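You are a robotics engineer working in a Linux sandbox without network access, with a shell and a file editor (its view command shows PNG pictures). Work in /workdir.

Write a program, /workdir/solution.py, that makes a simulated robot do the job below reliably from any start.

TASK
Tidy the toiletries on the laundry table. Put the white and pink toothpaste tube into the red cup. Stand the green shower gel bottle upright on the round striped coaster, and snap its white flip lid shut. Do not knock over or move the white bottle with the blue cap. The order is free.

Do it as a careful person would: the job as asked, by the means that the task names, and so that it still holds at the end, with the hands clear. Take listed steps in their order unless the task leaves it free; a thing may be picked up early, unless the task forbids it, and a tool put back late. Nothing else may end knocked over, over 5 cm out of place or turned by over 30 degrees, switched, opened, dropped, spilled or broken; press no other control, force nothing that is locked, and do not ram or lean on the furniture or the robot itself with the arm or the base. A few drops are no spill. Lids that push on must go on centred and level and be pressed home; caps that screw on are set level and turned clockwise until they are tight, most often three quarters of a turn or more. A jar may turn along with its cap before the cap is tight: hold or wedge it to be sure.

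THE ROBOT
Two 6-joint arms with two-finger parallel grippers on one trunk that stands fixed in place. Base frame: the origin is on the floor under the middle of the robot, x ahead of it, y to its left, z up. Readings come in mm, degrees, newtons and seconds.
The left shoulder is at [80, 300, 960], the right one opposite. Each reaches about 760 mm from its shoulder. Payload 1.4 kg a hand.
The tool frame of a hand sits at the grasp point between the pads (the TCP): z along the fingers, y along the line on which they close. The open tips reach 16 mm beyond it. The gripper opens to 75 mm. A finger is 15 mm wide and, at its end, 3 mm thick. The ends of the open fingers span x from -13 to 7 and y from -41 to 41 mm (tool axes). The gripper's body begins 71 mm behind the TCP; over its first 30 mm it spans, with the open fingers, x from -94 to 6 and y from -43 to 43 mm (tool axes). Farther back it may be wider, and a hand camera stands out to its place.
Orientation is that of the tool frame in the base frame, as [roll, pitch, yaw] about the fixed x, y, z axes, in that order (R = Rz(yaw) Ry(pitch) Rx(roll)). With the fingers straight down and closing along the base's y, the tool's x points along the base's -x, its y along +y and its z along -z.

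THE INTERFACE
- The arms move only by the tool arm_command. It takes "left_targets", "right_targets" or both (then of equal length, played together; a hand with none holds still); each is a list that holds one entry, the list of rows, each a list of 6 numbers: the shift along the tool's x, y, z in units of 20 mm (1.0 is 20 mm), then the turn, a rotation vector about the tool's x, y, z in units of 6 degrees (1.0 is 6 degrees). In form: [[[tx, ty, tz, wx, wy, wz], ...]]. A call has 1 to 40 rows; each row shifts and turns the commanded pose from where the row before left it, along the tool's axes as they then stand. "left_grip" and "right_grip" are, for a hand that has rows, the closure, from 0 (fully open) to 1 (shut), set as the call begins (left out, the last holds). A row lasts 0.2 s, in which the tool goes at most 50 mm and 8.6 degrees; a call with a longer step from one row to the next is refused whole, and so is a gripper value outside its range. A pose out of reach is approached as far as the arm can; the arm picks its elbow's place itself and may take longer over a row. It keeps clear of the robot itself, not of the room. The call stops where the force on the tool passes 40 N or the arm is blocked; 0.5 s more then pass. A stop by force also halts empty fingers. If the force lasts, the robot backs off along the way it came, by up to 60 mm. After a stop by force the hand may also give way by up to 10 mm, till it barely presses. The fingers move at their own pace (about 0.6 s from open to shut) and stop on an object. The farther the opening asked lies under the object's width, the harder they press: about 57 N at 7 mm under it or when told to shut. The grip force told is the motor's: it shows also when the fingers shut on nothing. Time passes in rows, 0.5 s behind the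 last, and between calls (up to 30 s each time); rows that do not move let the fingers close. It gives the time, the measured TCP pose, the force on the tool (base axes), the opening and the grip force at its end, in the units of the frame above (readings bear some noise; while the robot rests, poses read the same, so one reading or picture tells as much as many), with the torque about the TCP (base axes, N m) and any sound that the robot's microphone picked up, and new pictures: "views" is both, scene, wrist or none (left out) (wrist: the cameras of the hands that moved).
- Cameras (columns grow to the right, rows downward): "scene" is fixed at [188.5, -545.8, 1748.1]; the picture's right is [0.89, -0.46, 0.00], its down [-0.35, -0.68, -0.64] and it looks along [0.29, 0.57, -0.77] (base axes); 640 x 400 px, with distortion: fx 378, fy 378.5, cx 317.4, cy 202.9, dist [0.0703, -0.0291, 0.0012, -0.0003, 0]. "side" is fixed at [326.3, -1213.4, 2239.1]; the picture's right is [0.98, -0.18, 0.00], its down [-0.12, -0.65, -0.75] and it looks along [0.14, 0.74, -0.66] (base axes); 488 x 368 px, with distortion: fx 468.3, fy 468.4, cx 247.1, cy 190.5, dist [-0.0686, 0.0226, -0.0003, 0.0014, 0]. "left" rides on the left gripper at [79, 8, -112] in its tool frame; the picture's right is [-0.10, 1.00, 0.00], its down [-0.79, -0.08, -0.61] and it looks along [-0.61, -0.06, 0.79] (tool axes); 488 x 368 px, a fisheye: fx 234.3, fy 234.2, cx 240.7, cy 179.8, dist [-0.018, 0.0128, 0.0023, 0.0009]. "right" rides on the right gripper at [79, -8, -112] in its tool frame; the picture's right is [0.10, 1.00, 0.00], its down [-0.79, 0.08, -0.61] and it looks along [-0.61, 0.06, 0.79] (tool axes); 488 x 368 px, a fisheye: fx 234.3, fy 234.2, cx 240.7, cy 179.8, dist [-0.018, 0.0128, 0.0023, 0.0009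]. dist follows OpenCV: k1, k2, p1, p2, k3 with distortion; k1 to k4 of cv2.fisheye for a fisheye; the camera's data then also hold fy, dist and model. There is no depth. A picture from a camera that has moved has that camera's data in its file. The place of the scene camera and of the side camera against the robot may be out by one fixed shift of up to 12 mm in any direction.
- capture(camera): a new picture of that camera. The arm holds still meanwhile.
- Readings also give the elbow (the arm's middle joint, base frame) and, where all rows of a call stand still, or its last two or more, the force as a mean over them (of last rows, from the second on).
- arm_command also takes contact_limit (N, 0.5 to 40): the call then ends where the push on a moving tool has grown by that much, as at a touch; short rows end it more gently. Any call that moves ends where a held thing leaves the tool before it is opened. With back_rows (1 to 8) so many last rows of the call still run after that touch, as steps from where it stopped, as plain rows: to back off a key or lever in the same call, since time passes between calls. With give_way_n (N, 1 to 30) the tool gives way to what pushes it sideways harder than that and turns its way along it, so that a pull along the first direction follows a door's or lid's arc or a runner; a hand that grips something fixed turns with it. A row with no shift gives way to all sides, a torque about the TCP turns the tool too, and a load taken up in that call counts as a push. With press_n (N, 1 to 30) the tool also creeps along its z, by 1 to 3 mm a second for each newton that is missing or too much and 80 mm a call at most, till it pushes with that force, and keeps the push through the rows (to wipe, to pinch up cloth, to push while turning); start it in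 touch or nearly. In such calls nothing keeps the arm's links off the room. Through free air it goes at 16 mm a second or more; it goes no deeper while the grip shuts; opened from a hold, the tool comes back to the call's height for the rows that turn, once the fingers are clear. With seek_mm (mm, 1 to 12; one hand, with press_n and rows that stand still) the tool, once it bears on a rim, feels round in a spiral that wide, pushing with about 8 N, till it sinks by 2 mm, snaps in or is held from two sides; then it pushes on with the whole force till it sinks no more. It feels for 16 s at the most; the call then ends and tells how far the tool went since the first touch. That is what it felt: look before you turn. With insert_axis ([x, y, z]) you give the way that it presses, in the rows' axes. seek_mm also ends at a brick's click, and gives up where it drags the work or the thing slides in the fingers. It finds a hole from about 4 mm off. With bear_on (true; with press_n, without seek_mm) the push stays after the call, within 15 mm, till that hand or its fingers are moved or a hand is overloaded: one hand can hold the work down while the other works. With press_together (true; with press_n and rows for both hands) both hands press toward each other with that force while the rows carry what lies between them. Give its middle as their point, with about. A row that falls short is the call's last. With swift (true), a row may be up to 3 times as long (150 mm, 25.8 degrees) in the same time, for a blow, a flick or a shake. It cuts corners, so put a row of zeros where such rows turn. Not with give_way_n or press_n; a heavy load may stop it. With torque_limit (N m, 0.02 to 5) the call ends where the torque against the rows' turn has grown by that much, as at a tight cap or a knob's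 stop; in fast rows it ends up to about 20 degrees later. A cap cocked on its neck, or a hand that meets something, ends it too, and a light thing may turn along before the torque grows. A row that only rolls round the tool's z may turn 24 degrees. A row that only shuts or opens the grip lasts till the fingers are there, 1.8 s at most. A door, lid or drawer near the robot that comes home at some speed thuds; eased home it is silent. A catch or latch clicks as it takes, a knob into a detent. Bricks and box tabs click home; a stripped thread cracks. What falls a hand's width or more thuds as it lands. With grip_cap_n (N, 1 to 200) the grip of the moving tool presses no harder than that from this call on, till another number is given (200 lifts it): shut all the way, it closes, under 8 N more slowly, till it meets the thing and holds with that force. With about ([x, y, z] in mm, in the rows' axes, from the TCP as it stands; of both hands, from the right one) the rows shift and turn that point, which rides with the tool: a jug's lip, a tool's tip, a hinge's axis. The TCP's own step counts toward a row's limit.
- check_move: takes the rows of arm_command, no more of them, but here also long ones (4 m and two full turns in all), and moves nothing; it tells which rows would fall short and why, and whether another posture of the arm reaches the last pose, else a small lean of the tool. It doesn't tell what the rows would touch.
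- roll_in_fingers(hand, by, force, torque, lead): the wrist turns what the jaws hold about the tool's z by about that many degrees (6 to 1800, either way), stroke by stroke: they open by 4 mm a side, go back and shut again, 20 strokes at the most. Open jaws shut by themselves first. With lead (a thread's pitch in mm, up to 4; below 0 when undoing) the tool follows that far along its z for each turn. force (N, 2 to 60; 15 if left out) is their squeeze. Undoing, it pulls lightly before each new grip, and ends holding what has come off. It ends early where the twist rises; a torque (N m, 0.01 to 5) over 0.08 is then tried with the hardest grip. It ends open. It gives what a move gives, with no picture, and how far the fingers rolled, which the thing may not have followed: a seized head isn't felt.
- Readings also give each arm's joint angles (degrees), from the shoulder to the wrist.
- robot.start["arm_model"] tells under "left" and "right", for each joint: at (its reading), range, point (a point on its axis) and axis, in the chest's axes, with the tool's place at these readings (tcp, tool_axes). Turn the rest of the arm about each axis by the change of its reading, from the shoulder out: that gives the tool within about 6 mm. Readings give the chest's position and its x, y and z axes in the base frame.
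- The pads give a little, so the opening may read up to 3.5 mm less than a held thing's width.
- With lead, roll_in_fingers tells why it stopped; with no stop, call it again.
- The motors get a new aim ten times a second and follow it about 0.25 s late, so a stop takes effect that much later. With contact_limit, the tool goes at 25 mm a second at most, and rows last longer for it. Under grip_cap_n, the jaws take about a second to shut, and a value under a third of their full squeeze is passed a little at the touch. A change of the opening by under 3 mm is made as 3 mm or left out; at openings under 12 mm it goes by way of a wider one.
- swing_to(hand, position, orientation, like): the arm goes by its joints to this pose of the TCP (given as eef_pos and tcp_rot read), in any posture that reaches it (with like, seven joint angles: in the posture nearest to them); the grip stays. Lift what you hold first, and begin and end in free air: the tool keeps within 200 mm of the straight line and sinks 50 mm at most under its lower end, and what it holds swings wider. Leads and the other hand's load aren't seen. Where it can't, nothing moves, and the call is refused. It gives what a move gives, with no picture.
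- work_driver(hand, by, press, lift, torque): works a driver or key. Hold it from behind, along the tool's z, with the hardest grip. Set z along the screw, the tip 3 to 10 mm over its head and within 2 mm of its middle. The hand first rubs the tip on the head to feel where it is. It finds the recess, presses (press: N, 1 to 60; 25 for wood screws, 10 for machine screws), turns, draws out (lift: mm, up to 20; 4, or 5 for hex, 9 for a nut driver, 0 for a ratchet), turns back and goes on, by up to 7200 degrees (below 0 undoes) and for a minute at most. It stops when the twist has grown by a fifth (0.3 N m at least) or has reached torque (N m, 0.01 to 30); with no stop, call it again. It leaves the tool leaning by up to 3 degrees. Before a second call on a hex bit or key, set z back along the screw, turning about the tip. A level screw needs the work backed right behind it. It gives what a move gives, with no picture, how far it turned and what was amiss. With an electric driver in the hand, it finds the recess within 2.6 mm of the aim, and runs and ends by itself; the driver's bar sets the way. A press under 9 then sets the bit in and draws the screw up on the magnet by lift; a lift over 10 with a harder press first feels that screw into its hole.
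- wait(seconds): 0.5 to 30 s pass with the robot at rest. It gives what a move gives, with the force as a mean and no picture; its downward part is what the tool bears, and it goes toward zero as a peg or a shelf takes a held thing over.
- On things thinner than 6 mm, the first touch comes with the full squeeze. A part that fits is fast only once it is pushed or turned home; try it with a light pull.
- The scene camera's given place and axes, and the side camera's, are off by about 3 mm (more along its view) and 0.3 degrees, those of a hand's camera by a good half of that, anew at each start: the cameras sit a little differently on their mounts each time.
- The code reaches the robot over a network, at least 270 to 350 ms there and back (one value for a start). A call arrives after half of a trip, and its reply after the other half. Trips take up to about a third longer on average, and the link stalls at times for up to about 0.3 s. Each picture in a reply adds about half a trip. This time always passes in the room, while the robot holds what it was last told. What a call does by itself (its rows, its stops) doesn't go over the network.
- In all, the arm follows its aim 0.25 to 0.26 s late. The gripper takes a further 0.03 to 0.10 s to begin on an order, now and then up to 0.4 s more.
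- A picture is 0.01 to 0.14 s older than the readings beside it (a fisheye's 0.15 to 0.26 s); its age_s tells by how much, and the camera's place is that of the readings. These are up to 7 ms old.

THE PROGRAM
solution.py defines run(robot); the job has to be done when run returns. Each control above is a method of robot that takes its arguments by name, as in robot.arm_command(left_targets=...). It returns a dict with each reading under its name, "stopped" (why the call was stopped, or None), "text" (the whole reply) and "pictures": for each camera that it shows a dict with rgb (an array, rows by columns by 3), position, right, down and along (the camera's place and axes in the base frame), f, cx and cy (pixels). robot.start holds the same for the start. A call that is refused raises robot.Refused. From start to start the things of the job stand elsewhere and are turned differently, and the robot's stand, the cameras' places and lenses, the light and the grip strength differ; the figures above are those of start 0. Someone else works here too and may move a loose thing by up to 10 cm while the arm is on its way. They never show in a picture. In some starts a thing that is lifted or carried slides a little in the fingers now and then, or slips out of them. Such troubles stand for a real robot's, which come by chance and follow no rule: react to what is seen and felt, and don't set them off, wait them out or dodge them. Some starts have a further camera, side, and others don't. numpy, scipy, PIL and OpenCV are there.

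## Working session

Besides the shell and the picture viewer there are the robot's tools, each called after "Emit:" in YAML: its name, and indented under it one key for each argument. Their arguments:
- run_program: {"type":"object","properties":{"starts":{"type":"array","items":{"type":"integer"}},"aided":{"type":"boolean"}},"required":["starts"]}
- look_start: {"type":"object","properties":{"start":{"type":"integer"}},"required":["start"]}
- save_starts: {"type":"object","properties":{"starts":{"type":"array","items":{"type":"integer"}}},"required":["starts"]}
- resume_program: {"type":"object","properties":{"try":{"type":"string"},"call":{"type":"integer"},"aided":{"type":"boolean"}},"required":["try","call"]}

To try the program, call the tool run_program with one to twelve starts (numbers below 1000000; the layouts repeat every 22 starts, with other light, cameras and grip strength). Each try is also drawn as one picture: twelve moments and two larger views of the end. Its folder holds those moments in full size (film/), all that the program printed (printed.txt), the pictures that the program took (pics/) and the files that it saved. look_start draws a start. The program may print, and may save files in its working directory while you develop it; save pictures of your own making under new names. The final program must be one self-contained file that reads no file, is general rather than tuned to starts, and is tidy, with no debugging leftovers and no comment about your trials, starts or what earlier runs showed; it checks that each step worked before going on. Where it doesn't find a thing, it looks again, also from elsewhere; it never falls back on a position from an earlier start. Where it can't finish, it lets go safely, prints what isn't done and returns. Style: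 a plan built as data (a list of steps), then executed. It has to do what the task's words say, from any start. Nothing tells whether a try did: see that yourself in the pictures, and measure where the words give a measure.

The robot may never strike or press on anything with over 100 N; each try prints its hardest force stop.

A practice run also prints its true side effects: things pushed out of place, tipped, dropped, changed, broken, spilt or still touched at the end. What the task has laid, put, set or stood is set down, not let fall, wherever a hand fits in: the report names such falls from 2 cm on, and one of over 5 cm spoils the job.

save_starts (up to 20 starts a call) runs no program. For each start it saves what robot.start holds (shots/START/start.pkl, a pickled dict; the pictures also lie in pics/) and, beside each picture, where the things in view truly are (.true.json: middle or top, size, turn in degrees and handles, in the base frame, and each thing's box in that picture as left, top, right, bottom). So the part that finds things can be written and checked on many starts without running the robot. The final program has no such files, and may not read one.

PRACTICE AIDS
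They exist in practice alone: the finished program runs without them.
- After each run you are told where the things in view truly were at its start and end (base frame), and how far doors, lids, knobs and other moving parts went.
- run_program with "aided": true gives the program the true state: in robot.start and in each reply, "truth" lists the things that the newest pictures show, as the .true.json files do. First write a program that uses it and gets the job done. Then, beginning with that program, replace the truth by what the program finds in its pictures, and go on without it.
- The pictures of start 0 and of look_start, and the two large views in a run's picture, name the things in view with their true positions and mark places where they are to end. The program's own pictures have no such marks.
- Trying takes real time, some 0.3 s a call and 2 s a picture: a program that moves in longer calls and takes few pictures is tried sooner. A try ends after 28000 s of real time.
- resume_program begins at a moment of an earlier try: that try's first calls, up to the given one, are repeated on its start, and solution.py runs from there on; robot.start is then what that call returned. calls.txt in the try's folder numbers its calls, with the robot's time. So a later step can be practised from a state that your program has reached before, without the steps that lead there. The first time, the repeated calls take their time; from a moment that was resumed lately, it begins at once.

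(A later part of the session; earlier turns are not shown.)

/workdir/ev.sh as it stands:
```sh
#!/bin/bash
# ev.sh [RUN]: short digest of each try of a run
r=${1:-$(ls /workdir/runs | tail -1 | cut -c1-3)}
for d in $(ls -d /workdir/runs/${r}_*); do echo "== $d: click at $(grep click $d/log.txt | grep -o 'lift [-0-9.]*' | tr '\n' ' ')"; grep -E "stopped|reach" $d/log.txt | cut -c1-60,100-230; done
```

Emit:
run_program:
  starts: [11,13,14,15,16,18,19,20]
  aided: true

```text
start 11: the program ran to its end; ended at 177 s after 125 calls; force stops 0; side effects: none; picture: runs/019_start11/film.png
truly, at the start (base frame, mm): toothpaste tube middle [594.0, -167.0, 982.0], turned -43.0 degrees; glazed cup middle [738.0, 66.0, 945.0], turned 40.0 degrees; shower gel bottle middle [487.0, 227.0, 988.0], turned 12.0 degrees; beaded coaster middle [658.0, 323.0, 904.0], turned 146.0 degrees; shower gel bottle flip lid middle [484.0, 243.0, 1097.0], turned to 70.0 degrees (shut 0.0, open 150.0); cream cleaner middle [839.0, 228.0, 1003.0], turned -138.0 degrees; laundry table right drawer middle [566.0, -423.0, 798.0], slid to 0.0 (shut 0.0, open 270.0); laundry table left drawer middle [566.0, 82.0, 798.0], slid to 0.0 (shut 0.0, open 270.0)
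truly, at the end (base frame, mm): toothpaste tube middle [743.0, 64.0, 987.0], turned -39.0 degrees; glazed cup middle [738.0, 66.0, 945.0], turned 40.0 degrees; shower gel bottle middle [661.0, 334.0, 996.0], turned 11.0 degrees; beaded coaster middle [658.0, 323.0, 904.0], turned 146.0 degrees; shower gel bottle flip lid middle [661.0, 333.0, 1088.0], turned to -0.0 degrees (shut 0.0, open 150.0); cream cleaner middle [839.0, 228.0, 1003.0], turned -138.0 degrees; fuse box main breaker middle [364.0, 400.0, 1381.0], turned to 28.0 degrees (shut -28.0, open 28.0); fuse box lights breaker middle [390.0, 405.0, 1379.0], turned to 28.0 degrees (shut -28.0, open 28.0); fuse box sockets breaker middle [408.0, 405.0, 1379.0], turned to 28.0 degrees (shut -28.0, open 28.0); fuse box cover middle [480.0, 384.0, 1357.0], turned to -0.0 degrees (shut 0.0, open 100.0); fuse box oven breaker middle [570.0, 405.0, 1379.0], turned to 28.0 degrees (shut -28.0, open 28.0); spray bottle trigger middle [500.0, -653.0, 1125.0], turned to -0.0 degrees (shut 0.0, open 20.0)
truly, parts that move: shower gel bottle flip lid turns from 0 (shut) to 150 (open) degrees: 70 at the start, -0 to 70 on the way, -0 at the end; laundry table right drawer slides from 0 (shut) to 270 (open) mm: 0 at the start, 0 to 0 on the way, 0 at the end; laundry table left drawer slides from 0 (shut) to 270 (open) mm: 0 at the start, 0 to 0 on the way, 0 at the end; fuse box main breaker turns from -28 (shut) to 28 (open) degrees: 28 at the start, 28 to 28 on the way, 28 at the end; fuse box cover turns from 0 (shut) to 100 (open) degrees: -0 at the start, -0 to -0 on the way, -0 at the end; spray bottle trigger turns from 0 (shut) to 20 (open) degrees: -0 at the start, -0 to -0 on the way, -0 at the end; fuse box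 lights breaker turns from -28 (shut) to 28 (open) degrees: 28 at the start, 28 to 28 on the way, 28 at the end; fuse box sockets breaker turns from -28 (shut) to 28 (open) degrees: 28 at the start, 28 to 28 on the way, 28 at the end
All done.

start 13: the program ran to its end; ended at 170 s after 123 calls; force stops 0; side effects: none; picture: runs/019_start13/film.png
truly, at the start (base frame, mm): toothpaste tube middle [559.0, -416.0, 982.0], turned -40.0 degrees; glazed cup middle [624.0, -183.0, 945.0], turned 52.0 degrees; shower gel bottle middle [477.0, 76.0, 988.0], turned -133.0 degrees; beaded coaster middle [550.0, 204.0, 904.0], turned 12.0 degrees; shower gel bottle flip lid middle [489.0, 65.0, 1097.0], turned to 70.0 degrees (shut 0.0, open 150.0); cream cleaner middle [849.0, -21.0, 1003.0], turned 64.0 degrees; laundry table right drawer middle [516.0, -323.0, 798.0], slid to 0.0 (shut 0.0, open 270.0); laundry table left drawer middle [516.0, 182.0, 798.0], slid to 0.0 (shut 0.0, open 270.0); spray bottle middle [450.0, -590.0, 1035.0], turned -90.0 degrees; spray bottle trigger middle [450.0, -553.0, 1125.0], turned to -0.0 degrees (shut 0.0, open 20.0)
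truly, at the end (base frame, mm): toothpaste tube middle [620.0, -183.0, 987.0], turned -18.0 degrees; glazed cup middle [624.0, -183.0, 945.0], turned 52.0 degrees; shower gel bottle middle [546.0, 204.0, 996.0], turned -135.0 degrees; beaded coaster middle [550.0, 204.0, 904.0], turned 12.0 degrees; shower gel bottle flip lid middle [546.0, 204.0, 1088.0], turned to -0.0 degrees (shut 0.0, open 150.0); cream cleaner middle [849.0, -21.0, 1003.0], turned 64.0 degrees; spray bottle trigger middle [450.0, -553.0, 1125.0], turned to -0.0 degrees (shut 0.0, open 20.0); fuse box main breaker middle [314.0, 500.0, 1381.0], turned to 28.0 degrees (shut -28.0, open 28.0); fuse box lights breaker middle [340.0, 505.0, 1379.0], turned to 28.0 degrees (shut -28.0, open 28.0); fuse box cover middle [430.0, 484.0, 1357.0], turned to -0.0 degrees (shut 0.0, open 100.0); spray bottle middle [450.0, -590.0, 1035.0], turned -90.0 degrees; fuse box oven breaker middle [520.0, 505.0, 1379.0], turned to 28.0 degrees (shut -28.0, open 28.0); laundry table right drawer middle [516.0, -323.0, 798.0], slid to 0.0 (shut 0.0, open 270.0); laundry table left drawer middle [516.0, 182.0, 798.0], slid to 0.0 (shut 0.0, open 270.0)
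truly, parts that move: shower gel bottle flip lid turns from 0 (shut) to 150 (open) degrees: 70 at the start, -0 to 70 on the way, -0 at the end; laundry table right drawer slides from 0 (shut) to 270 (open) mm: 0 at the start, 0 to 0 on the way, 0 at the end; laundry table left drawer slides from 0 (shut) to 270 (open) mm: 0 at the start, 0 to 0 on the way, 0 at the end; spray bottle trigger turns from 0 (shut) to 20 (open) degrees: -0 at the start, -0 to -0 on the way, -0 at the end; fuse box cover turns from 0 (shut) to 100 (open) degrees: -0 at the start, -0 to -0 on the way, -0 at the end; fuse box oven breaker turns from -28 (shut) to 28 (open) degrees: 28 at the start, 28 to 28 on the way, 28 at the end; fuse box main breaker turns from -28 (shut) to 28 (open) degrees: 28 at the start, 28 to 28 on the way, 28 at the end; fuse box lights breaker turns from -28 (shut) to 28 (open) degrees: 28 at the start, 28 to 28 on the way, 28 at the end
All done.

start 14: the program ran to its end; ended at 186 s after 121 calls; force stops 0; side effects: none; picture: runs/019_start14/film.png
truly, at the start (base frame, mm): toothpaste tube middle [539.0, 21.0, 982.0], turned -83.0 degrees; glazed cup middle [691.0, 123.0, 945.0], turned 79.0 degrees; shower gel bottle middle [565.0, 302.0, 988.0], turned 113.0 degrees; beaded coaster middle [690.0, 330.0, 904.0], turned 88.0 degrees; shower gel bottle flip lid middle [550.0, 296.0, 1097.0], turned to 70.0 degrees (shut 0.0, open 150.0); cream cleaner middle [854.0, 178.0, 1003.0], turned -177.0 degrees; laundry table right drawer middle [566.0, -373.0, 798.0], slid to 0.0 (shut 0.0, open 270.0); laundry table left drawer middle [566.0, 132.0, 798.0], slid to 0.0 (shut 0.0, open 270.0); spray bottle middle [500.0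, -640.0, 1035.0], turned -90.0 degrees; spray bottle trigger middle [500.0, -603.0, 1125.0], turned to -0.0 degrees (shut 0.0, open 20.0)
truly, at the end (base frame, mm): toothpaste tube middle [688.0, 127.0, 987.0], turned -35.0 degrees; glazed cup middle [691.0, 123.0, 945.0], turned 79.0 degrees; shower gel bottle middle [691.0, 334.0, 996.0], turned 94.0 degrees; beaded coaster middle [690.0, 330.0, 904.0], turned 88.0 degrees; shower gel bottle flip lid middle [691.0, 334.0, 1088.0], turned to -0.0 degrees (shut 0.0, open 150.0); cream cleaner middle [854.0, 178.0, 1003.0], turned -177.0 degrees; fuse box main breaker middle [364.0, 450.0, 1381.0], turned to 28.0 degrees (shut -28.0, open 28.0); fuse box lights breaker middle [390.0, 455.0, 1379.0], turned to 28.0 degrees (shut -28.0, open 28.0); fuse box sockets breaker middle [408.0, 455.0, 1379.0], turned to 28.0 degrees (shut -28.0, open 28.0); fuse box cover middle [480.0, 434.0, 1357.0], turned to -0.0 degrees (shut 0.0, open 100.0); spray bottle trigger middle [500.0, -603.0, 1125.0], turned to -0.0 degrees (shut 0.0, open 20.0); fuse box oven breaker middle [570.0, 455.0, 1379.0], turned to 28.0 degrees (shut -28.0, open 28.0); spray bottle middle [500.0, -640.0, 1035.0], turned -90.0 degrees
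truly, parts that move: shower gel bottle flip lid turns from 0 (shut) to 150 (open) degrees: 70 at the start, -0 to 70 on the way, -0 at the end; laundry table right drawer slides from 0 (shut) to 270 (open) mm: 0 at the start, 0 to 0 on the way, 0 at the end; laundry table left drawer slides from 0 (shut) to 270 (open) mm: 0 at the start, 0 to 0 on the way, 0 at the end; spray bottle trigger turns from 0 (shut) to 20 (open) degrees: -0 at the start, -0 to -0 on the way, -0 at the end; fuse box main breaker turns from -28 (shut) to 28 (open) degrees: 28 at the start, 28 to 28 on the way, 28 at the end; fuse box cover turns from 0 (shut) to 100 (open) degrees: -0 at the start, -0 to -0 on the way, -0 at the end; fuse box lights breaker turns from -28 (shut) to 28 (open) degrees: 28 at the start, 28 to 28 on the way, 28 at the end; fuse box sockets breaker turns from -28 (shut) to 28 (open) degrees: 28 at the start, 28 to 28 on the way, 28 at the end
All done.

start 15: the program ran to its end; ended at 202 s after 138 calls; force stops 0; side effects: none; picture: runs/019_start15/film.png
truly, at the start (base frame, mm): toothpaste tube middle [431.0, -101.0, 982.0], turned -81.0 degrees; glazed cup middle [720.0, -67.0, 945.0], turned -28.0 degrees; shower gel bottle middle [512.0, 34.0, 988.0], turned -79.0 degrees; beaded coaster middle [598.0, 328.0, 904.0], turned -13.0 degrees; shower gel bottle flip lid middle [528.0, 37.0, 1097.0], turned to 70.0 degrees (shut 0.0, open 150.0); cream cleaner middle [856.0, 179.0, 1003.0], turned 68.0 degrees; spray bottle middle [400.0, -540.0, 1035.0], turned -90.0 degrees; laundry table left drawer middle [466.0, 232.0, 798.0], slid to 0.0 (shut 0.0, open 270.0); laundry table right drawer middle [466.0, -273.0, 798.0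], slid to 0.0 (shut 0.0, open 270.0); fuse box cover middle [380.0, 534.0, 1357.0], turned to -0.0 degrees (shut 0.0, open 100.0); fuse box main breaker middle [264.0, 550.0, 1381.0], turned to 28.0 degrees (shut -28.0, open 28.0)
truly, at the end (base frame, mm): toothpaste tube middle [723.0, -72.0, 987.0], turned -60.0 degrees; glazed cup middle [720.0, -67.0, 945.0], turned -28.0 degrees; shower gel bottle middle [595.0, 329.0, 996.0], turned -10.0 degrees; beaded coaster middle [598.0, 328.0, 904.0], turned -13.0 degrees; shower gel bottle flip lid middle [595.0, 329.0, 1088.0], turned to -0.0 degrees (shut 0.0, open 150.0); cream cleaner middle [856.0, 179.0, 1003.0], turned 68.0 degrees; spray bottle trigger middle [400.0, -503.0, 1125.0], turned to -0.0 degrees (shut 0.0, open 20.0); spray bottle middle [400.0, -540.0, 1035.0], turned -90.0 degrees; fuse box cover middle [380.0, 534.0, 1357.0], turned to -0.0 degrees (shut 0.0, open 100.0); fuse box main breaker middle [264.0, 550.0, 1381.0], turned to 28.0 degrees (shut -28.0, open 28.0); laundry table right drawer middle [466.0, -273.0, 798.0], slid to 0.0 (shut 0.0, open 270.0); laundry table left drawer middle [466.0, 232.0, 798.0], slid to 0.0 (shut 0.0, open 270.0); fuse box oven breaker middle [470.0, 555.0, 1379.0], turned to 28.0 degrees (shut -28.0, open 28.0)
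truly, parts that move: shower gel bottle flip lid turns from 0 (shut) to 150 (open) degrees: 70 at the start, -0 to 70 on the way, -0 at the end; laundry table left drawer slides from 0 (shut) to 270 (open) mm: 0 at the start, 0 to 0 on the way, 0 at the end; laundry table right drawer slides from 0 (shut) to 270 (open) mm: 0 at the start, 0 to 0 on the way, 0 at the end; fuse box cover turns from 0 (shut) to 100 (open) degrees: -0 at the start, -0 to -0 on the way, -0 at the end; fuse box main breaker turns from -28 (shut) to 28 (open) degrees: 28 at the start, 28 to 28 on the way, 28 at the end; spray bottle trigger turns from 0 (shut) to 20 (open) degrees: -0 at the start, -0 to -0 on the way, -0 at the end; cream cleaner flip lid turns from 0 (shut) to 150 (open) degrees: -0 at the start, -0 to -0 on the way, -0 at the end; fuse box oven breaker turns from -28 (shut) to 28 (open) degrees: 28 at the start, 28 to 28 on the way, 28 at the end
All done.

start 16: the program ran to its end; ended at 194 s after 139 calls; force stops 0; side effects: none; picture: runs/019_start16/film.png
truly, at the start (base frame, mm): toothpaste tube middle [642.0, -237.0, 982.0], turned -131.0 degrees; glazed cup middle [728.0, -61.0, 945.0], turned 85.0 degrees; shower gel bottle middle [465.0, 38.0, 988.0], turned -53.0 degrees; beaded coaster middle [598.0, 185.0, 904.0], turned 26.0 degrees; shower gel bottle flip lid middle [478.0, 48.0, 1097.0], turned to 70.0 degrees (shut 0.0, open 150.0); cream cleaner middle [852.0, -32.0, 1003.0], turned -36.0 degrees; laundry table right drawer middle [566.0, -473.0, 798.0], slid to 0.0 (shut 0.0, open 270.0); laundry table left drawer middle [566.0, 32.0, 798.0], slid to 0.0 (shut 0.0, open 270.0)
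truly, at the end (base frame, mm): toothpaste tube middle [727.0, -59.0, 987.0], turned -150.0 degrees; glazed cup middle [728.0, -61.0, 945.0], turned 85.0 degrees; shower gel bottle middle [593.0, 183.0, 996.0], turned 39.0 degrees; beaded coaster middle [598.0, 185.0, 904.0], turned 26.0 degrees; shower gel bottle flip lid middle [593.0, 183.0, 1088.0], turned to -0.0 degrees (shut 0.0, open 150.0); cream cleaner middle [852.0, -32.0, 1003.0], turned -36.0 degrees; fuse box main breaker middle [364.0, 350.0, 1381.0], turned to 28.0 degrees (shut -28.0, open 28.0); fuse box lights breaker middle [390.0, 355.0, 1379.0], turned to 28.0 degrees (shut -28.0, open 28.0); fuse box sockets breaker middle [408.0, 355.0, 1379.0], turned to 28.0 degrees (shut -28.0, open 28.0); fuse box cover middle [480.0, 334.0, 1357.0], turned to -0.0 degrees (shut 0.0, open 100.0); fuse box oven breaker middle [570.0, 355.0, 1379.0], turned to 28.0 degrees (shut -28.0, open 28.0)
truly, parts that move: shower gel bottle flip lid turns from 0 (shut) to 150 (open) degrees: 70 at the start, -0 to 70 on the way, -0 at the end; laundry table right drawer slides from 0 (shut) to 270 (open) mm: 0 at the start, 0 to 0 on the way, 0 at the end; laundry table left drawer slides from 0 (shut) to 270 (open) mm: 0 at the start, 0 to 0 on the way, 0 at the end; fuse box main breaker turns from -28 (shut) to 28 (open) degrees: 28 at the start, 28 to 28 on the way, 28 at the end; fuse box cover turns from 0 (shut) to 100 (open) degrees: -0 at the start, -0 to -0 on the way, -0 at the end; fuse box lights breaker turns from -28 (shut) to 28 (open) degrees: 28 at the start, 28 to 28 on the way, 28 at the end; fuse box sockets breaker turns from -28 (shut) to 28 (open) degrees: 28 at the start, 28 to 28 on the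 way, 28 at the end; fuse box oven breaker turns from -28 (shut) to 28 (open) degrees: 28 at the start, 28 to 28 on the way, 28 at the end
All done.

start 18: the program ran to its end; ended at 185 s after 123 calls; force stops 0; side effects: none; picture: runs/019_start18/film.png
truly, at the start (base frame, mm): toothpaste tube middle [689.0, -314.0, 982.0], turned 22.0 degrees; glazed cup middle [726.0, -153.0, 945.0], turned 100.0 degrees; shower gel bottle middle [516.0, 41.0, 988.0], turned -11.0 degrees; beaded coaster middle [726.0, 73.0, 904.0], turned -39.0 degrees; shower gel bottle flip lid middle [519.0, 57.0, 1097.0], turned to 70.0 degrees (shut 0.0, open 150.0); cream cleaner middle [867.0, -102.0, 1003.0], turned -62.0 degrees; laundry table right drawer middle [566.0, -423.0, 798.0], slid to 0.0 (shut 0.0, open 270.0); laundry table left drawer middle [566.0, 82.0, 798.0], slid to 0.0 (shut 0.0, open 270.0)
truly, at the end (base frame, mm): toothpaste tube middle [726.0, -152.0, 987.0], turned 42.0 degrees; glazed cup middle [726.0, -153.0, 945.0], turned 100.0 degrees; shower gel bottle middle [723.0, 73.0, 996.0], turned 34.0 degrees; beaded coaster middle [726.0, 73.0, 904.0], turned -39.0 degrees; shower gel bottle flip lid middle [724.0, 73.0, 1088.0], turned to -0.0 degrees (shut 0.0, open 150.0); cream cleaner middle [867.0, -102.0, 1003.0], turned -62.0 degrees; fuse box main breaker middle [364.0, 400.0, 1381.0], turned to 28.0 degrees (shut -28.0, open 28.0); fuse box lights breaker middle [390.0, 405.0, 1379.0], turned to 28.0 degrees (shut -28.0, open 28.0); fuse box sockets breaker middle [408.0, 405.0, 1379.0], turned to 28.0 degrees (shut -28.0, open 28.0); fuse box cover middle [480.0, 384.0, 1357.0], turned to -0.0 degrees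 (shut 0.0, open 100.0); fuse box oven breaker middle [570.0, 405.0, 1379.0], turned to 28.0 degrees (shut -28.0, open 28.0); spray bottle trigger middle [500.0, -653.0, 1125.0], turned to -0.0 degrees (shut 0.0, open 20.0)
truly, parts that move: shower gel bottle flip lid turns from 0 (shut) to 150 (open) degrees: 70 at the start, -0 to 70 on the way, -0 at the end; laundry table right drawer slides from 0 (shut) to 270 (open) mm: 0 at the start, 0 to 0 on the way, 0 at the end; laundry table left drawer slides from 0 (shut) to 270 (open) mm: 0 at the start, 0 to 0 on the way, 0 at the end; fuse box cover turns from 0 (shut) to 100 (open) degrees: -0 at the start, -0 to -0 on the way, -0 at the end; fuse box main breaker turns from -28 (shut) to 28 (open) degrees: 28 at the start, 28 to 28 on the way, 28 at the end; fuse box lights breaker turns from -28 (shut) to 28 (open) degrees: 28 at the start, 28 to 28 on the way, 28 at the end; fuse box sockets breaker turns from -28 (shut) to 28 (open) degrees: 28 at the start, 28 to 28 on the way, 28 at the end; fuse box oven breaker turns from -28 (shut) to 28 (open) degrees: 28 at the start, 28 to 28 on the way, 28 at the end
All done.

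start 19: the program ran to its end; ended at 203 s after 135 calls; force stops 0; side effects: none; picture: runs/019_start19/film.png
truly, at the start (base frame, mm): toothpaste tube middle [561.0, -277.0, 982.0], turned 36.0 degrees; glazed cup middle [778.0, -106.0, 945.0], turned 6.0 degrees; shower gel bottle middle [512.0, 50.0, 988.0], turned 125.0 degrees; beaded coaster middle [690.0, 243.0, 904.0], turned -144.0 degrees; shower gel bottle flip lid middle [499.0, 41.0, 1097.0], turned to 70.0 degrees (shut 0.0, open 150.0); cream cleaner middle [876.0, 127.0, 1003.0], turned 101.0 degrees; laundry table right drawer middle [566.0, -273.0, 798.0], slid to 0.0 (shut 0.0, open 270.0); laundry table left drawer middle [566.0, 232.0, 798.0], slid to 0.0 (shut 0.0, open 270.0); spray bottle middle [500.0, -540.0, 1035.0], turned -90.0 degrees; spray bottle trigger middle [500.0, -503.0, 1125.0], turned to -0.0 degrees (shut 0.0, open 20.0)
truly, at the end (base frame, mm): toothpaste tube middle [786.0, -105.0, 988.0], turned 14.0 degrees; glazed cup middle [778.0, -106.0, 945.0], turned 6.0 degrees; shower gel bottle middle [689.0, 243.0, 996.0], turned 115.0 degrees; beaded coaster middle [690.0, 243.0, 904.0], turned -144.0 degrees; shower gel bottle flip lid middle [689.0, 243.0, 1088.0], turned to -0.0 degrees (shut 0.0, open 150.0); cream cleaner middle [876.0, 127.0, 1003.0], turned 101.0 degrees; spray bottle trigger middle [500.0, -503.0, 1125.0], turned to -0.0 degrees (shut 0.0, open 20.0); fuse box main breaker middle [364.0, 550.0, 1381.0], turned to 28.0 degrees (shut -28.0, open 28.0); spray bottle middle [500.0, -540.0, 1035.0], turned -90.0 degrees; fuse box cover middle [480.0, 534.0, 1357.0], turned to -0.0 degrees (shut 0.0, open 100.0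)
truly, parts that move: shower gel bottle flip lid turns from 0 (shut) to 150 (open) degrees: 70 at the start, -0 to 70 on the way, -0 at the end; laundry table right drawer slides from 0 (shut) to 270 (open) mm: 0 at the start, 0 to 0 on the way, 0 at the end; laundry table left drawer slides from 0 (shut) to 270 (open) mm: 0 at the start, 0 to 0 on the way, 0 at the end; spray bottle trigger turns from 0 (shut) to 20 (open) degrees: -0 at the start, -0 to -0 on the way, -0 at the end; fuse box cover turns from 0 (shut) to 100 (open) degrees: -0 at the start, -0 to -0 on the way, -0 at the end; fuse box main breaker turns from -28 (shut) to 28 (open) degrees: 28 at the start, 28 to 28 on the way, 28 at the end; cream cleaner flip lid turns from 0 (shut) to 150 (open) degrees: -0 at the start, -0 to -0 on the way, -0 at the end; fuse box oven breaker turns from -28 (shut) to 28 (open) degrees: 28 at the start, 28 to 28 on the way, 28 at the end
All done.

start 20: the program ran to its end; ended at 202 s after 136 calls; force stops 0; side effects: none; picture: runs/019_start20/film.png
truly, at the start (base frame, mm): toothpaste tube middle [631.0, -149.0, 982.0], turned 137.0 degrees; glazed cup middle [716.0, -37.0, 945.0], turned -88.0 degrees; shower gel bottle middle [492.0, 69.0, 988.0], turned 9.0 degrees; beaded coaster middle [530.0, 252.0, 904.0], turned 22.0 degrees; shower gel bottle flip lid middle [489.0, 85.0, 1097.0], turned to 70.0 degrees (shut 0.0, open 150.0); cream cleaner middle [741.0, 223.0, 1003.0], turned -171.0 degrees; spray bottle trigger middle [400.0, -603.0, 1125.0], turned to -0.0 degrees (shut 0.0, open 20.0); spray bottle middle [400.0, -640.0, 1035.0], turned -90.0 degrees; laundry table left drawer middle [466.0, 132.0,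 798.0], slid to 0.0 (shut 0.0, open 270.0); laundry table right drawer middle [466.0, -373.0, 798.0], slid to 0.0 (shut 0.0, open 270.0); fuse box cover middle [380.0, 434.0, 1357.0], turned to -0.0 degrees (shut 0.0, open 100.0); fuse box main breaker middle [264.0, 450.0, 1381.0], turned to 28.0 degrees (shut -28.0, open 28.0); cream cleaner flip lid middle [741.0, 223.0, 1110.0], turned to -0.0 degrees (shut 0.0, open 150.0)
truly, at the end (base frame, mm): toothpaste tube middle [719.0, -35.0, 987.0], turned -149.0 degrees; glazed cup middle [716.0, -37.0, 945.0], turned -88.0 degrees; shower gel bottle middle [527.0, 255.0, 996.0], turned 8.0 degrees; beaded coaster middle [530.0, 252.0, 904.0], turned 22.0 degrees; shower gel bottle flip lid middle [527.0, 255.0, 1088.0], turned to -0.0 degrees (shut 0.0, open 150.0); cream cleaner middle [741.0, 223.0, 1003.0], turned -171.0 degrees; fuse box cover middle [380.0, 434.0, 1357.0], turned to -0.0 degrees (shut 0.0, open 100.0); fuse box main breaker middle [264.0, 450.0, 1381.0], turned to 28.0 degrees (shut -28.0, open 28.0); fuse box sockets breaker middle [308.0, 455.0, 1379.0], turned to 28.0 degrees (shut -28.0, open 28.0); spray bottle trigger middle [400.0, -603.0, 1125.0], turned to -0.0 degrees (shut 0.0, open 20.0); fuse box oven breaker middle [470.0, 455.0, 1379.0], turned to 28.0 degrees (shut -28.0, open 28.0); spray bottle middle [400.0, -640.0, 1035.0], turned -90.0 degrees; laundry table right drawer middle [466.0, -373.0, 798.0], slid to 0.0 (shut 0.0, open 270.0); laundry table left drawer middle [466.0, 132.0, 798.0], slid to 0.0 (shut 0.0, open 270.0)
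truly, parts that move: shower gel bottle flip lid turns from 0 (shut) to 150 (open) degrees: 70 at the start, -0 to 70 on the way, -0 at the end; spray bottle trigger turns from 0 (shut) to 20 (open) degrees: -0 at the start, -0 to -0 on the way, -0 at the end; laundry table left drawer slides from 0 (shut) to 270 (open) mm: 0 at the start, 0 to 0 on the way, 0 at the end; laundry table right drawer slides from 0 (shut) to 270 (open) mm: 0 at the start, 0 to 0 on the way, 0 at the end; fuse box cover turns from 0 (shut) to 100 (open) degrees: -0 at the start, -0 to -0 on the way, -0 at the end; fuse box main breaker turns from -28 (shut) to 28 (open) degrees: 28 at the start, 28 to 28 on the way, 28 at the end; cream cleaner flip lid turns from 0 (shut) to 150 (open) degrees: -0 at the start, -0 to -0 on the way, -0 at the end; fuse box oven breaker turns from -28 (shut) to 28 (open) degrees: 28 at the start, 28 to 28 on the way, 28 at the end
All done.
```

```bash
cd /workdir && cp -r src src_v2 && ./ev.sh; for d in runs/019_* runs/018_*; do echo $d; grep LOOK $d/log.txt | grep -E '\?|!|LOST' | cut -c1-170; done
```

```text
== /workdir/runs/019_start11: click at lift -10 
== /workdir/runs/019_start13: click at lift -16 
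== /workdir/runs/019_start14: click at lift -18 
== /workdir/runs/019_start15: click at lift -10 
== /workdir/runs/019_start16: click at lift -16 
== /workdir/runs/019_start18: click at lift -10 
== /workdir/runs/019_start19: click at lift -23 
== /workdir/runs/019_start20: click at lift -16 
runs/019_start11
LOOK8 #55 l 2.4s | cup 1 -2 -1 | cle 1 -2 -0 | bot? 0 -2 1 l4/0 | coa 0 -1 0 | tub -0 -2 1 l0/0 | lid 0/-0.0
LOOK9 #61 l 2.4s | cup 1 -2 -1 | cle 1 -1 -0 | bot? 1 1 2 l4/1 | coa 1 -0 0 | tub 0 -2 1 l0/0 | lid 0/-0.0
LOOK10 #67 l 2.5s | cup 1 -2 -1 | cle 1 -0 0 | bot? 2 2 2 l2/6 | coa 1 -0 0 | tub 1 -1 0 l0/0 | lid 0/-0.0
LOOK11 #80 l 0.7s | cup 1 -2 -1 | cle 1 -2 0 | bot 1 -2 -1 l0/0 | coa! 1 -1 0 | tub 0 -2 0 l0/0 | lid 0/-0.0
LOOK15 #102 l 2.1s | cup 1 -2 -1 | cle 1 -2 -0 | bot? 1 -2 -1 l1/0 | coa 1 -1 0 | tub 2 0 -0 l3/3 | lid 0/-0.0
LOOK16 #107 l 2.4s | cup 1 -2 -1 | cle 1 -1 -0 | bot? 1 -2 -1 l1/0 | coa 1 -0 0 | tub 1 1 -1 l8/8 | lid 0/-0.0
LOOK17 #120 l 1.8s | cup 1 -2 -1 | cle 1 -0 -0 | bot? 0 -2 -1 l1/0 | coa? 1 -1 0 | tub 1 -1 2 l2/0 | lid 0/-0.0
runs/019_start13
LOOK9 #62 l 1.4s | cup 2 3 -0 | cle 3 2 -1 | bot? 3 2 1 l1/1 | coa 3 3 0 | tub 3 4 1 l0/0 | lid 0/-0.0
runs/019_start14
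LOOK10 #75 l 0.6s | cup 1 1 -0 | cle 2 2 -0 | bot 1 0 -1 l0/0 | coa? 2 2 0 | tub 2 1 0 l1/0 | lid 0/-0.0
LOOK11 #79 l 0.7s | cup 1 1 -0 | cle 2 2 -0 | bot 1 1 -1 l0/0 | coa! 2 2 0 | tub 3 1 0 l1/0 | lid 0/-0.0
LOOK12 #83 l 0.8s | cup 2 1 -0 | cle 2 2 -0 | bot 1 1 -0 l0/0 | coa! 2 2 0 | tub 2 1 0 l1/0 | lid 0/-0.0
LOOK13 #93 l 1.4s | cup 2 1 -0 | cle 2 3 -0 | bot 1 1 -0 l0/0 | coa! 2 2 0 | tub 2 -0 1 l1/1 | lid 0/-0.0
LOOK14 #98 l 3.3s | cup 1 1 -0 | cle 2 3 -0 | bot? 1 2 -0 l0/0 | coa? 2 2 0 | tub 3 2 -1 l1/1 | lid 0/-0.0
LOOK15 #103 l 1.2s | cup 1 2 -0 | cle 2 3 -0 | bot 1 2 -0 l0/0 | coa? 2 2 0 | tub 2 2 -0 l1/1 | lid 0/-0.0
LOOK17 #121 lr 0.9s | cup 1 2 -0 | cle 2 3 -0 | bot 1 2 -1 l0/0 | coa? 2 2 0 | tub 1 2 0 l0/0 | lid 0/-0.0
runs/019_start15
LOOK10 #66 l 1.6s | cup 4 2 -0 | cle 4 3 -0 | bot 2 2 1 l1/1 | coa? 3 2 0 | tub 4 2 1 l0/0 | lid 0/-0.0
LOOK11 #71 l 2.4s | cup 4 2 -0 | cle 4 3 -0 | bot? 3 3 -1 l2/1 | coa 4 3 0 | tub 4 2 1 l0/0 | lid 0/-0.0
LOOK12 #77 l 2.5s | cup 4 3 -0 | cle 5 4 -0 | bot? 5 5 -2 l1/1 | coa 4 3 0 | tub 4 2 1 l0/0 | lid 0/-0.0
LOOK15 #99 l 0.7s | cup 4 3 -0 | cle 5 4 -0 | bot 3 3 -1 l1/0 | coa? 4 4 0 | tub 4 3 1 l0/0 | lid 0/-0.0
LOOK17 #114 l 2.1s | cup 4 3 -0 | cle 5 5 -0 | bot! 3 4 -1 l1/0 | coa 4 4 0 | tub 4 5 0 l9/9 | lid 0/-0.0
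LOOK19 #133 l 0.9s | cup 4 4 -0 | cle 5 5 -0 | bot 3 4 -1 l1/0 | coa? 4 4 0 | tub 4 5 -0 l1/0 | lid 0/-0.0
runs/019_start16
LOOK17 #122 r 1.1s | cup 3 1 -0 | cle 3 1 -0 | bot 2 0 -1 l0/0 | coa? 2 -0 1 | tub 3 0 -1 l8/8 | lid 0/-0.0
LOOK19 #139 lr 4.7s | cup 3 1 -0 | cle 3 1 -0 | bot 2 -0 -1 l0/0 | coa 3 0 1 | tub? 4 1 -0 l2/0 | lid 0/-0.0
runs/019_start18
LOOK16 #101 r 1.2s | cup -0 1 0 | cle 1 0 -0 | bot 2 1 -1 l0/0 | coa? 2 1 1 | tub 2 -0 -0 l1/1 | lid 0/-0.0
LOOK18 #118 r 3.7s | cup -0 0 0 | cle 1 -0 -0 | bot 2 1 -1 l0/0 | coa 1 1 1 | tub? -2 -2 -2 l6/0 | lid 0/-0.0
LOOK19 #123 lr 4.6s | cup 0 0 0 | cle 1 -0 -0 | bot 1 1 -1 l0/0 | coa 1 1 1 | tub? -2 -2 -2 l6/0 | lid 0/-0.0
runs/019_start19
LOOK11 #87 l 0.7s | cup 2 -1 -0 | cle 2 -1 -0 | bot 1 -2 -0 l0/0 | coa? 2 -1 0 | tub 2 -1 0 l0/0 | lid 0/-0.0
LOOK12 #92 r 0.7s | cup 1 -1 -0 | cle 1 -1 -0 | bot 0 -1 -0 l0/0 | coa? 2 -0 0 | tub 1 -0 0 l0/0 | lid 0/-0.0
LOOK13 #96 r 0.7s | cup 1 -1 -0 | cle 1 -1 -0 | bot 0 -1 -0 l0/0 | coa? 2 -0 0 | tub 1 -0 0 l0/0 | lid 0/-0.0
LOOK14 #108 r 1.3s | cup 1 -1 -0 | cle 1 -1 -0 | bot 0 -1 -1 l0/0 | coa? 1 -0 0 | tub 2 0 -0 l3/1 | lid 0/-0.0
LOOK15 #113 r 1.2s | cup 0 -1 -0 | cle 1 -1 -0 | bot 0 -1 -1 l0/0 | coa? 1 -0 0 | tub 1 -0 0 l11/11 | lid 0/-0.0
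LOOK16 #118 r 1.2s | cup 0 -1 -0 | cle 1 -1 -0 | bot 0 -1 -1 l0/0 | coa? 1 -0 0 | tub 0 -1 1 l14/15 | lid 0/-0.0
LOOK17 #130 r 1.2s | cup? 0 -1 -0 | cle 1 -1 -0 | bot 0 -1 -1 l0/0 | coa? 1 -0 0 | tub -0 0 -1 l1/0 | lid 0/-0.0
LOOK18 #135 lr 4.9s | cup 0 -1 -0 | cle 1 -1 -0 | bot 0 -1 -1 l0/0 | coa? 1 -0 0 | tub -0 -0 -1 l1/0 | lid 0/-0.0
runs/019_start20
LOOK8 #62 l 2.5s | cup -1 -3 -0 | cle -0 -2 -1 | bot? -1 -4 2 l1/0 | coa -1 -0 0 | tub -2 -2 1 l0/0 | lid 0/-0.0
LOOK9 #68 l 2.5s | cup -1 -2 -0 | cle -0 -2 -1 | bot? -1 -4 2 l2/1 | coa -1 0 0 | tub -2 -2 1 l0/0 | lid 0/-0.0
LOOK10 #74 l 2.6s | cup -1 -2 -0 | cle -0 -1 -1 | bot? -1 -2 0 l1/1 | coa -1 0 0 | tub -2 -2 1 l0/0 | lid 0/-0.0
LOOK12 #91 r 0.7s | cup -1 -2 -0 | cle -0 -1 -1 | bot -1 -1 -1 l0/0 | coa? -1 0 1 | tub -2 -2 1 l0/0 | lid 0/-0.0
LOOK13 #95 r 0.7s | cup -1 -3 -0 | cle -1 -1 -1 | bot -1 -1 -1 l0/0 | coa? -1 0 1 | tub -2 -1 1 l0/0 | lid 0/-0.0
LOOK14 #107 r 2.5s | cup -1 -3 -0 | cle -1 -1 -1 | bot? -1 -0 -1 l0/0 | coa? -1 -0 1 | tub -2 -1 -0 l2/2 | lid 0/-0.0
LOOK17 #131 r 0.5s | cup? -1 -3 -0 | cle -1 -2 -1 | bot -1 -2 -1 l0/0 | coa -0 -1 1 | tub -2 -1 -0 l2/0 | lid 0/-0.0
runs/018_start1
LOOK9 #63 l 1.5s | cup 2 0 -0 | cle 2 1 -0 | bot 1 -1 0 l2/2 | coa? 1 0 0 | tub 2 -0 0 l0/0 | lid 0/-0.0
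LOOK19 #132 r 3.8s | cup? 3 -0 -0 | cle 3 0 -0 | bot 1 -0 -1 l0/0 | coa 2 0 0 | tub? 1 -7 7 l3/0 | lid 0/-0.0
LOOK20 #137 lr 5.0s | cup 3 -0 -0 | cle 3 0 -0 | bot 1 -0 -0 l0/0 | coa 2 0 0 | tub? 2 -3 1 l3/0 | lid 0/-0.0
runs/018_start10
LOOK5 #26 r 0.8s | cup 3 1 -0 | cle 3 1 -0 | bot 2 0 -0 l0/0 | coa? 3 1 0 | tub 4 0 0 l0/0 | lid 10/7.4
LOOK6 #45 r 0.7s | cup 3 1 -0 | cle 3 1 -0 | bot 2 0 -0 l0/0 | coa? 3 1 0 | tub 3 0 0 l0/0 | lid 0/-0.0
LOOK11 #84 r 0.7s | cup 4 0 -1 | cle 3 0 -0 | bot 2 -0 -0 l0/0 | coa? 3 1 0 | tub 4 0 0 l0/0 | lid 0/-0.0
LOOK14 #101 r 1.3s | cup 3 1 -0 | cle 3 0 -0 | bot 2 1 -0 l0/0 | coa? 3 1 0 | tub 3 1 -0 l2/2 | lid 0/-0.0
LOOK17 #123 r 3.7s | cup 3 1 -0 | cle 3 1 -0 | bot 2 1 -0 l0/0 | coa 3 1 0 | tub? 1 -1 1 l5/0 | lid 0/-0.0
LOOK18 #128 lr 5.4s | cup 3 1 -0 | cle 3 1 -0 | bot 2 1 -0 l0/0 | coa? 3 1 0 | tub? 2 -1 1 l4/0 | lid 0/-0.0
runs/018_start5
LOOK16 #109 r 1.2s | cup 1 1 -0 | cle 1 1 -0 | bot 1 0 -0 l0/0 | coa? 1 1 0 | tub 2 1 0 l21/21 | lid 0/-0.0
runs/018_start7
LOOK19 #129 lr 5.0s | cup 0 -0 -0 | cle 0 -1 -0 | bot 0 -1 -0 l0/0 | coa 1 -0 0 | tub? 1 -0 0 l3/0 | lid 0/-0.0
```

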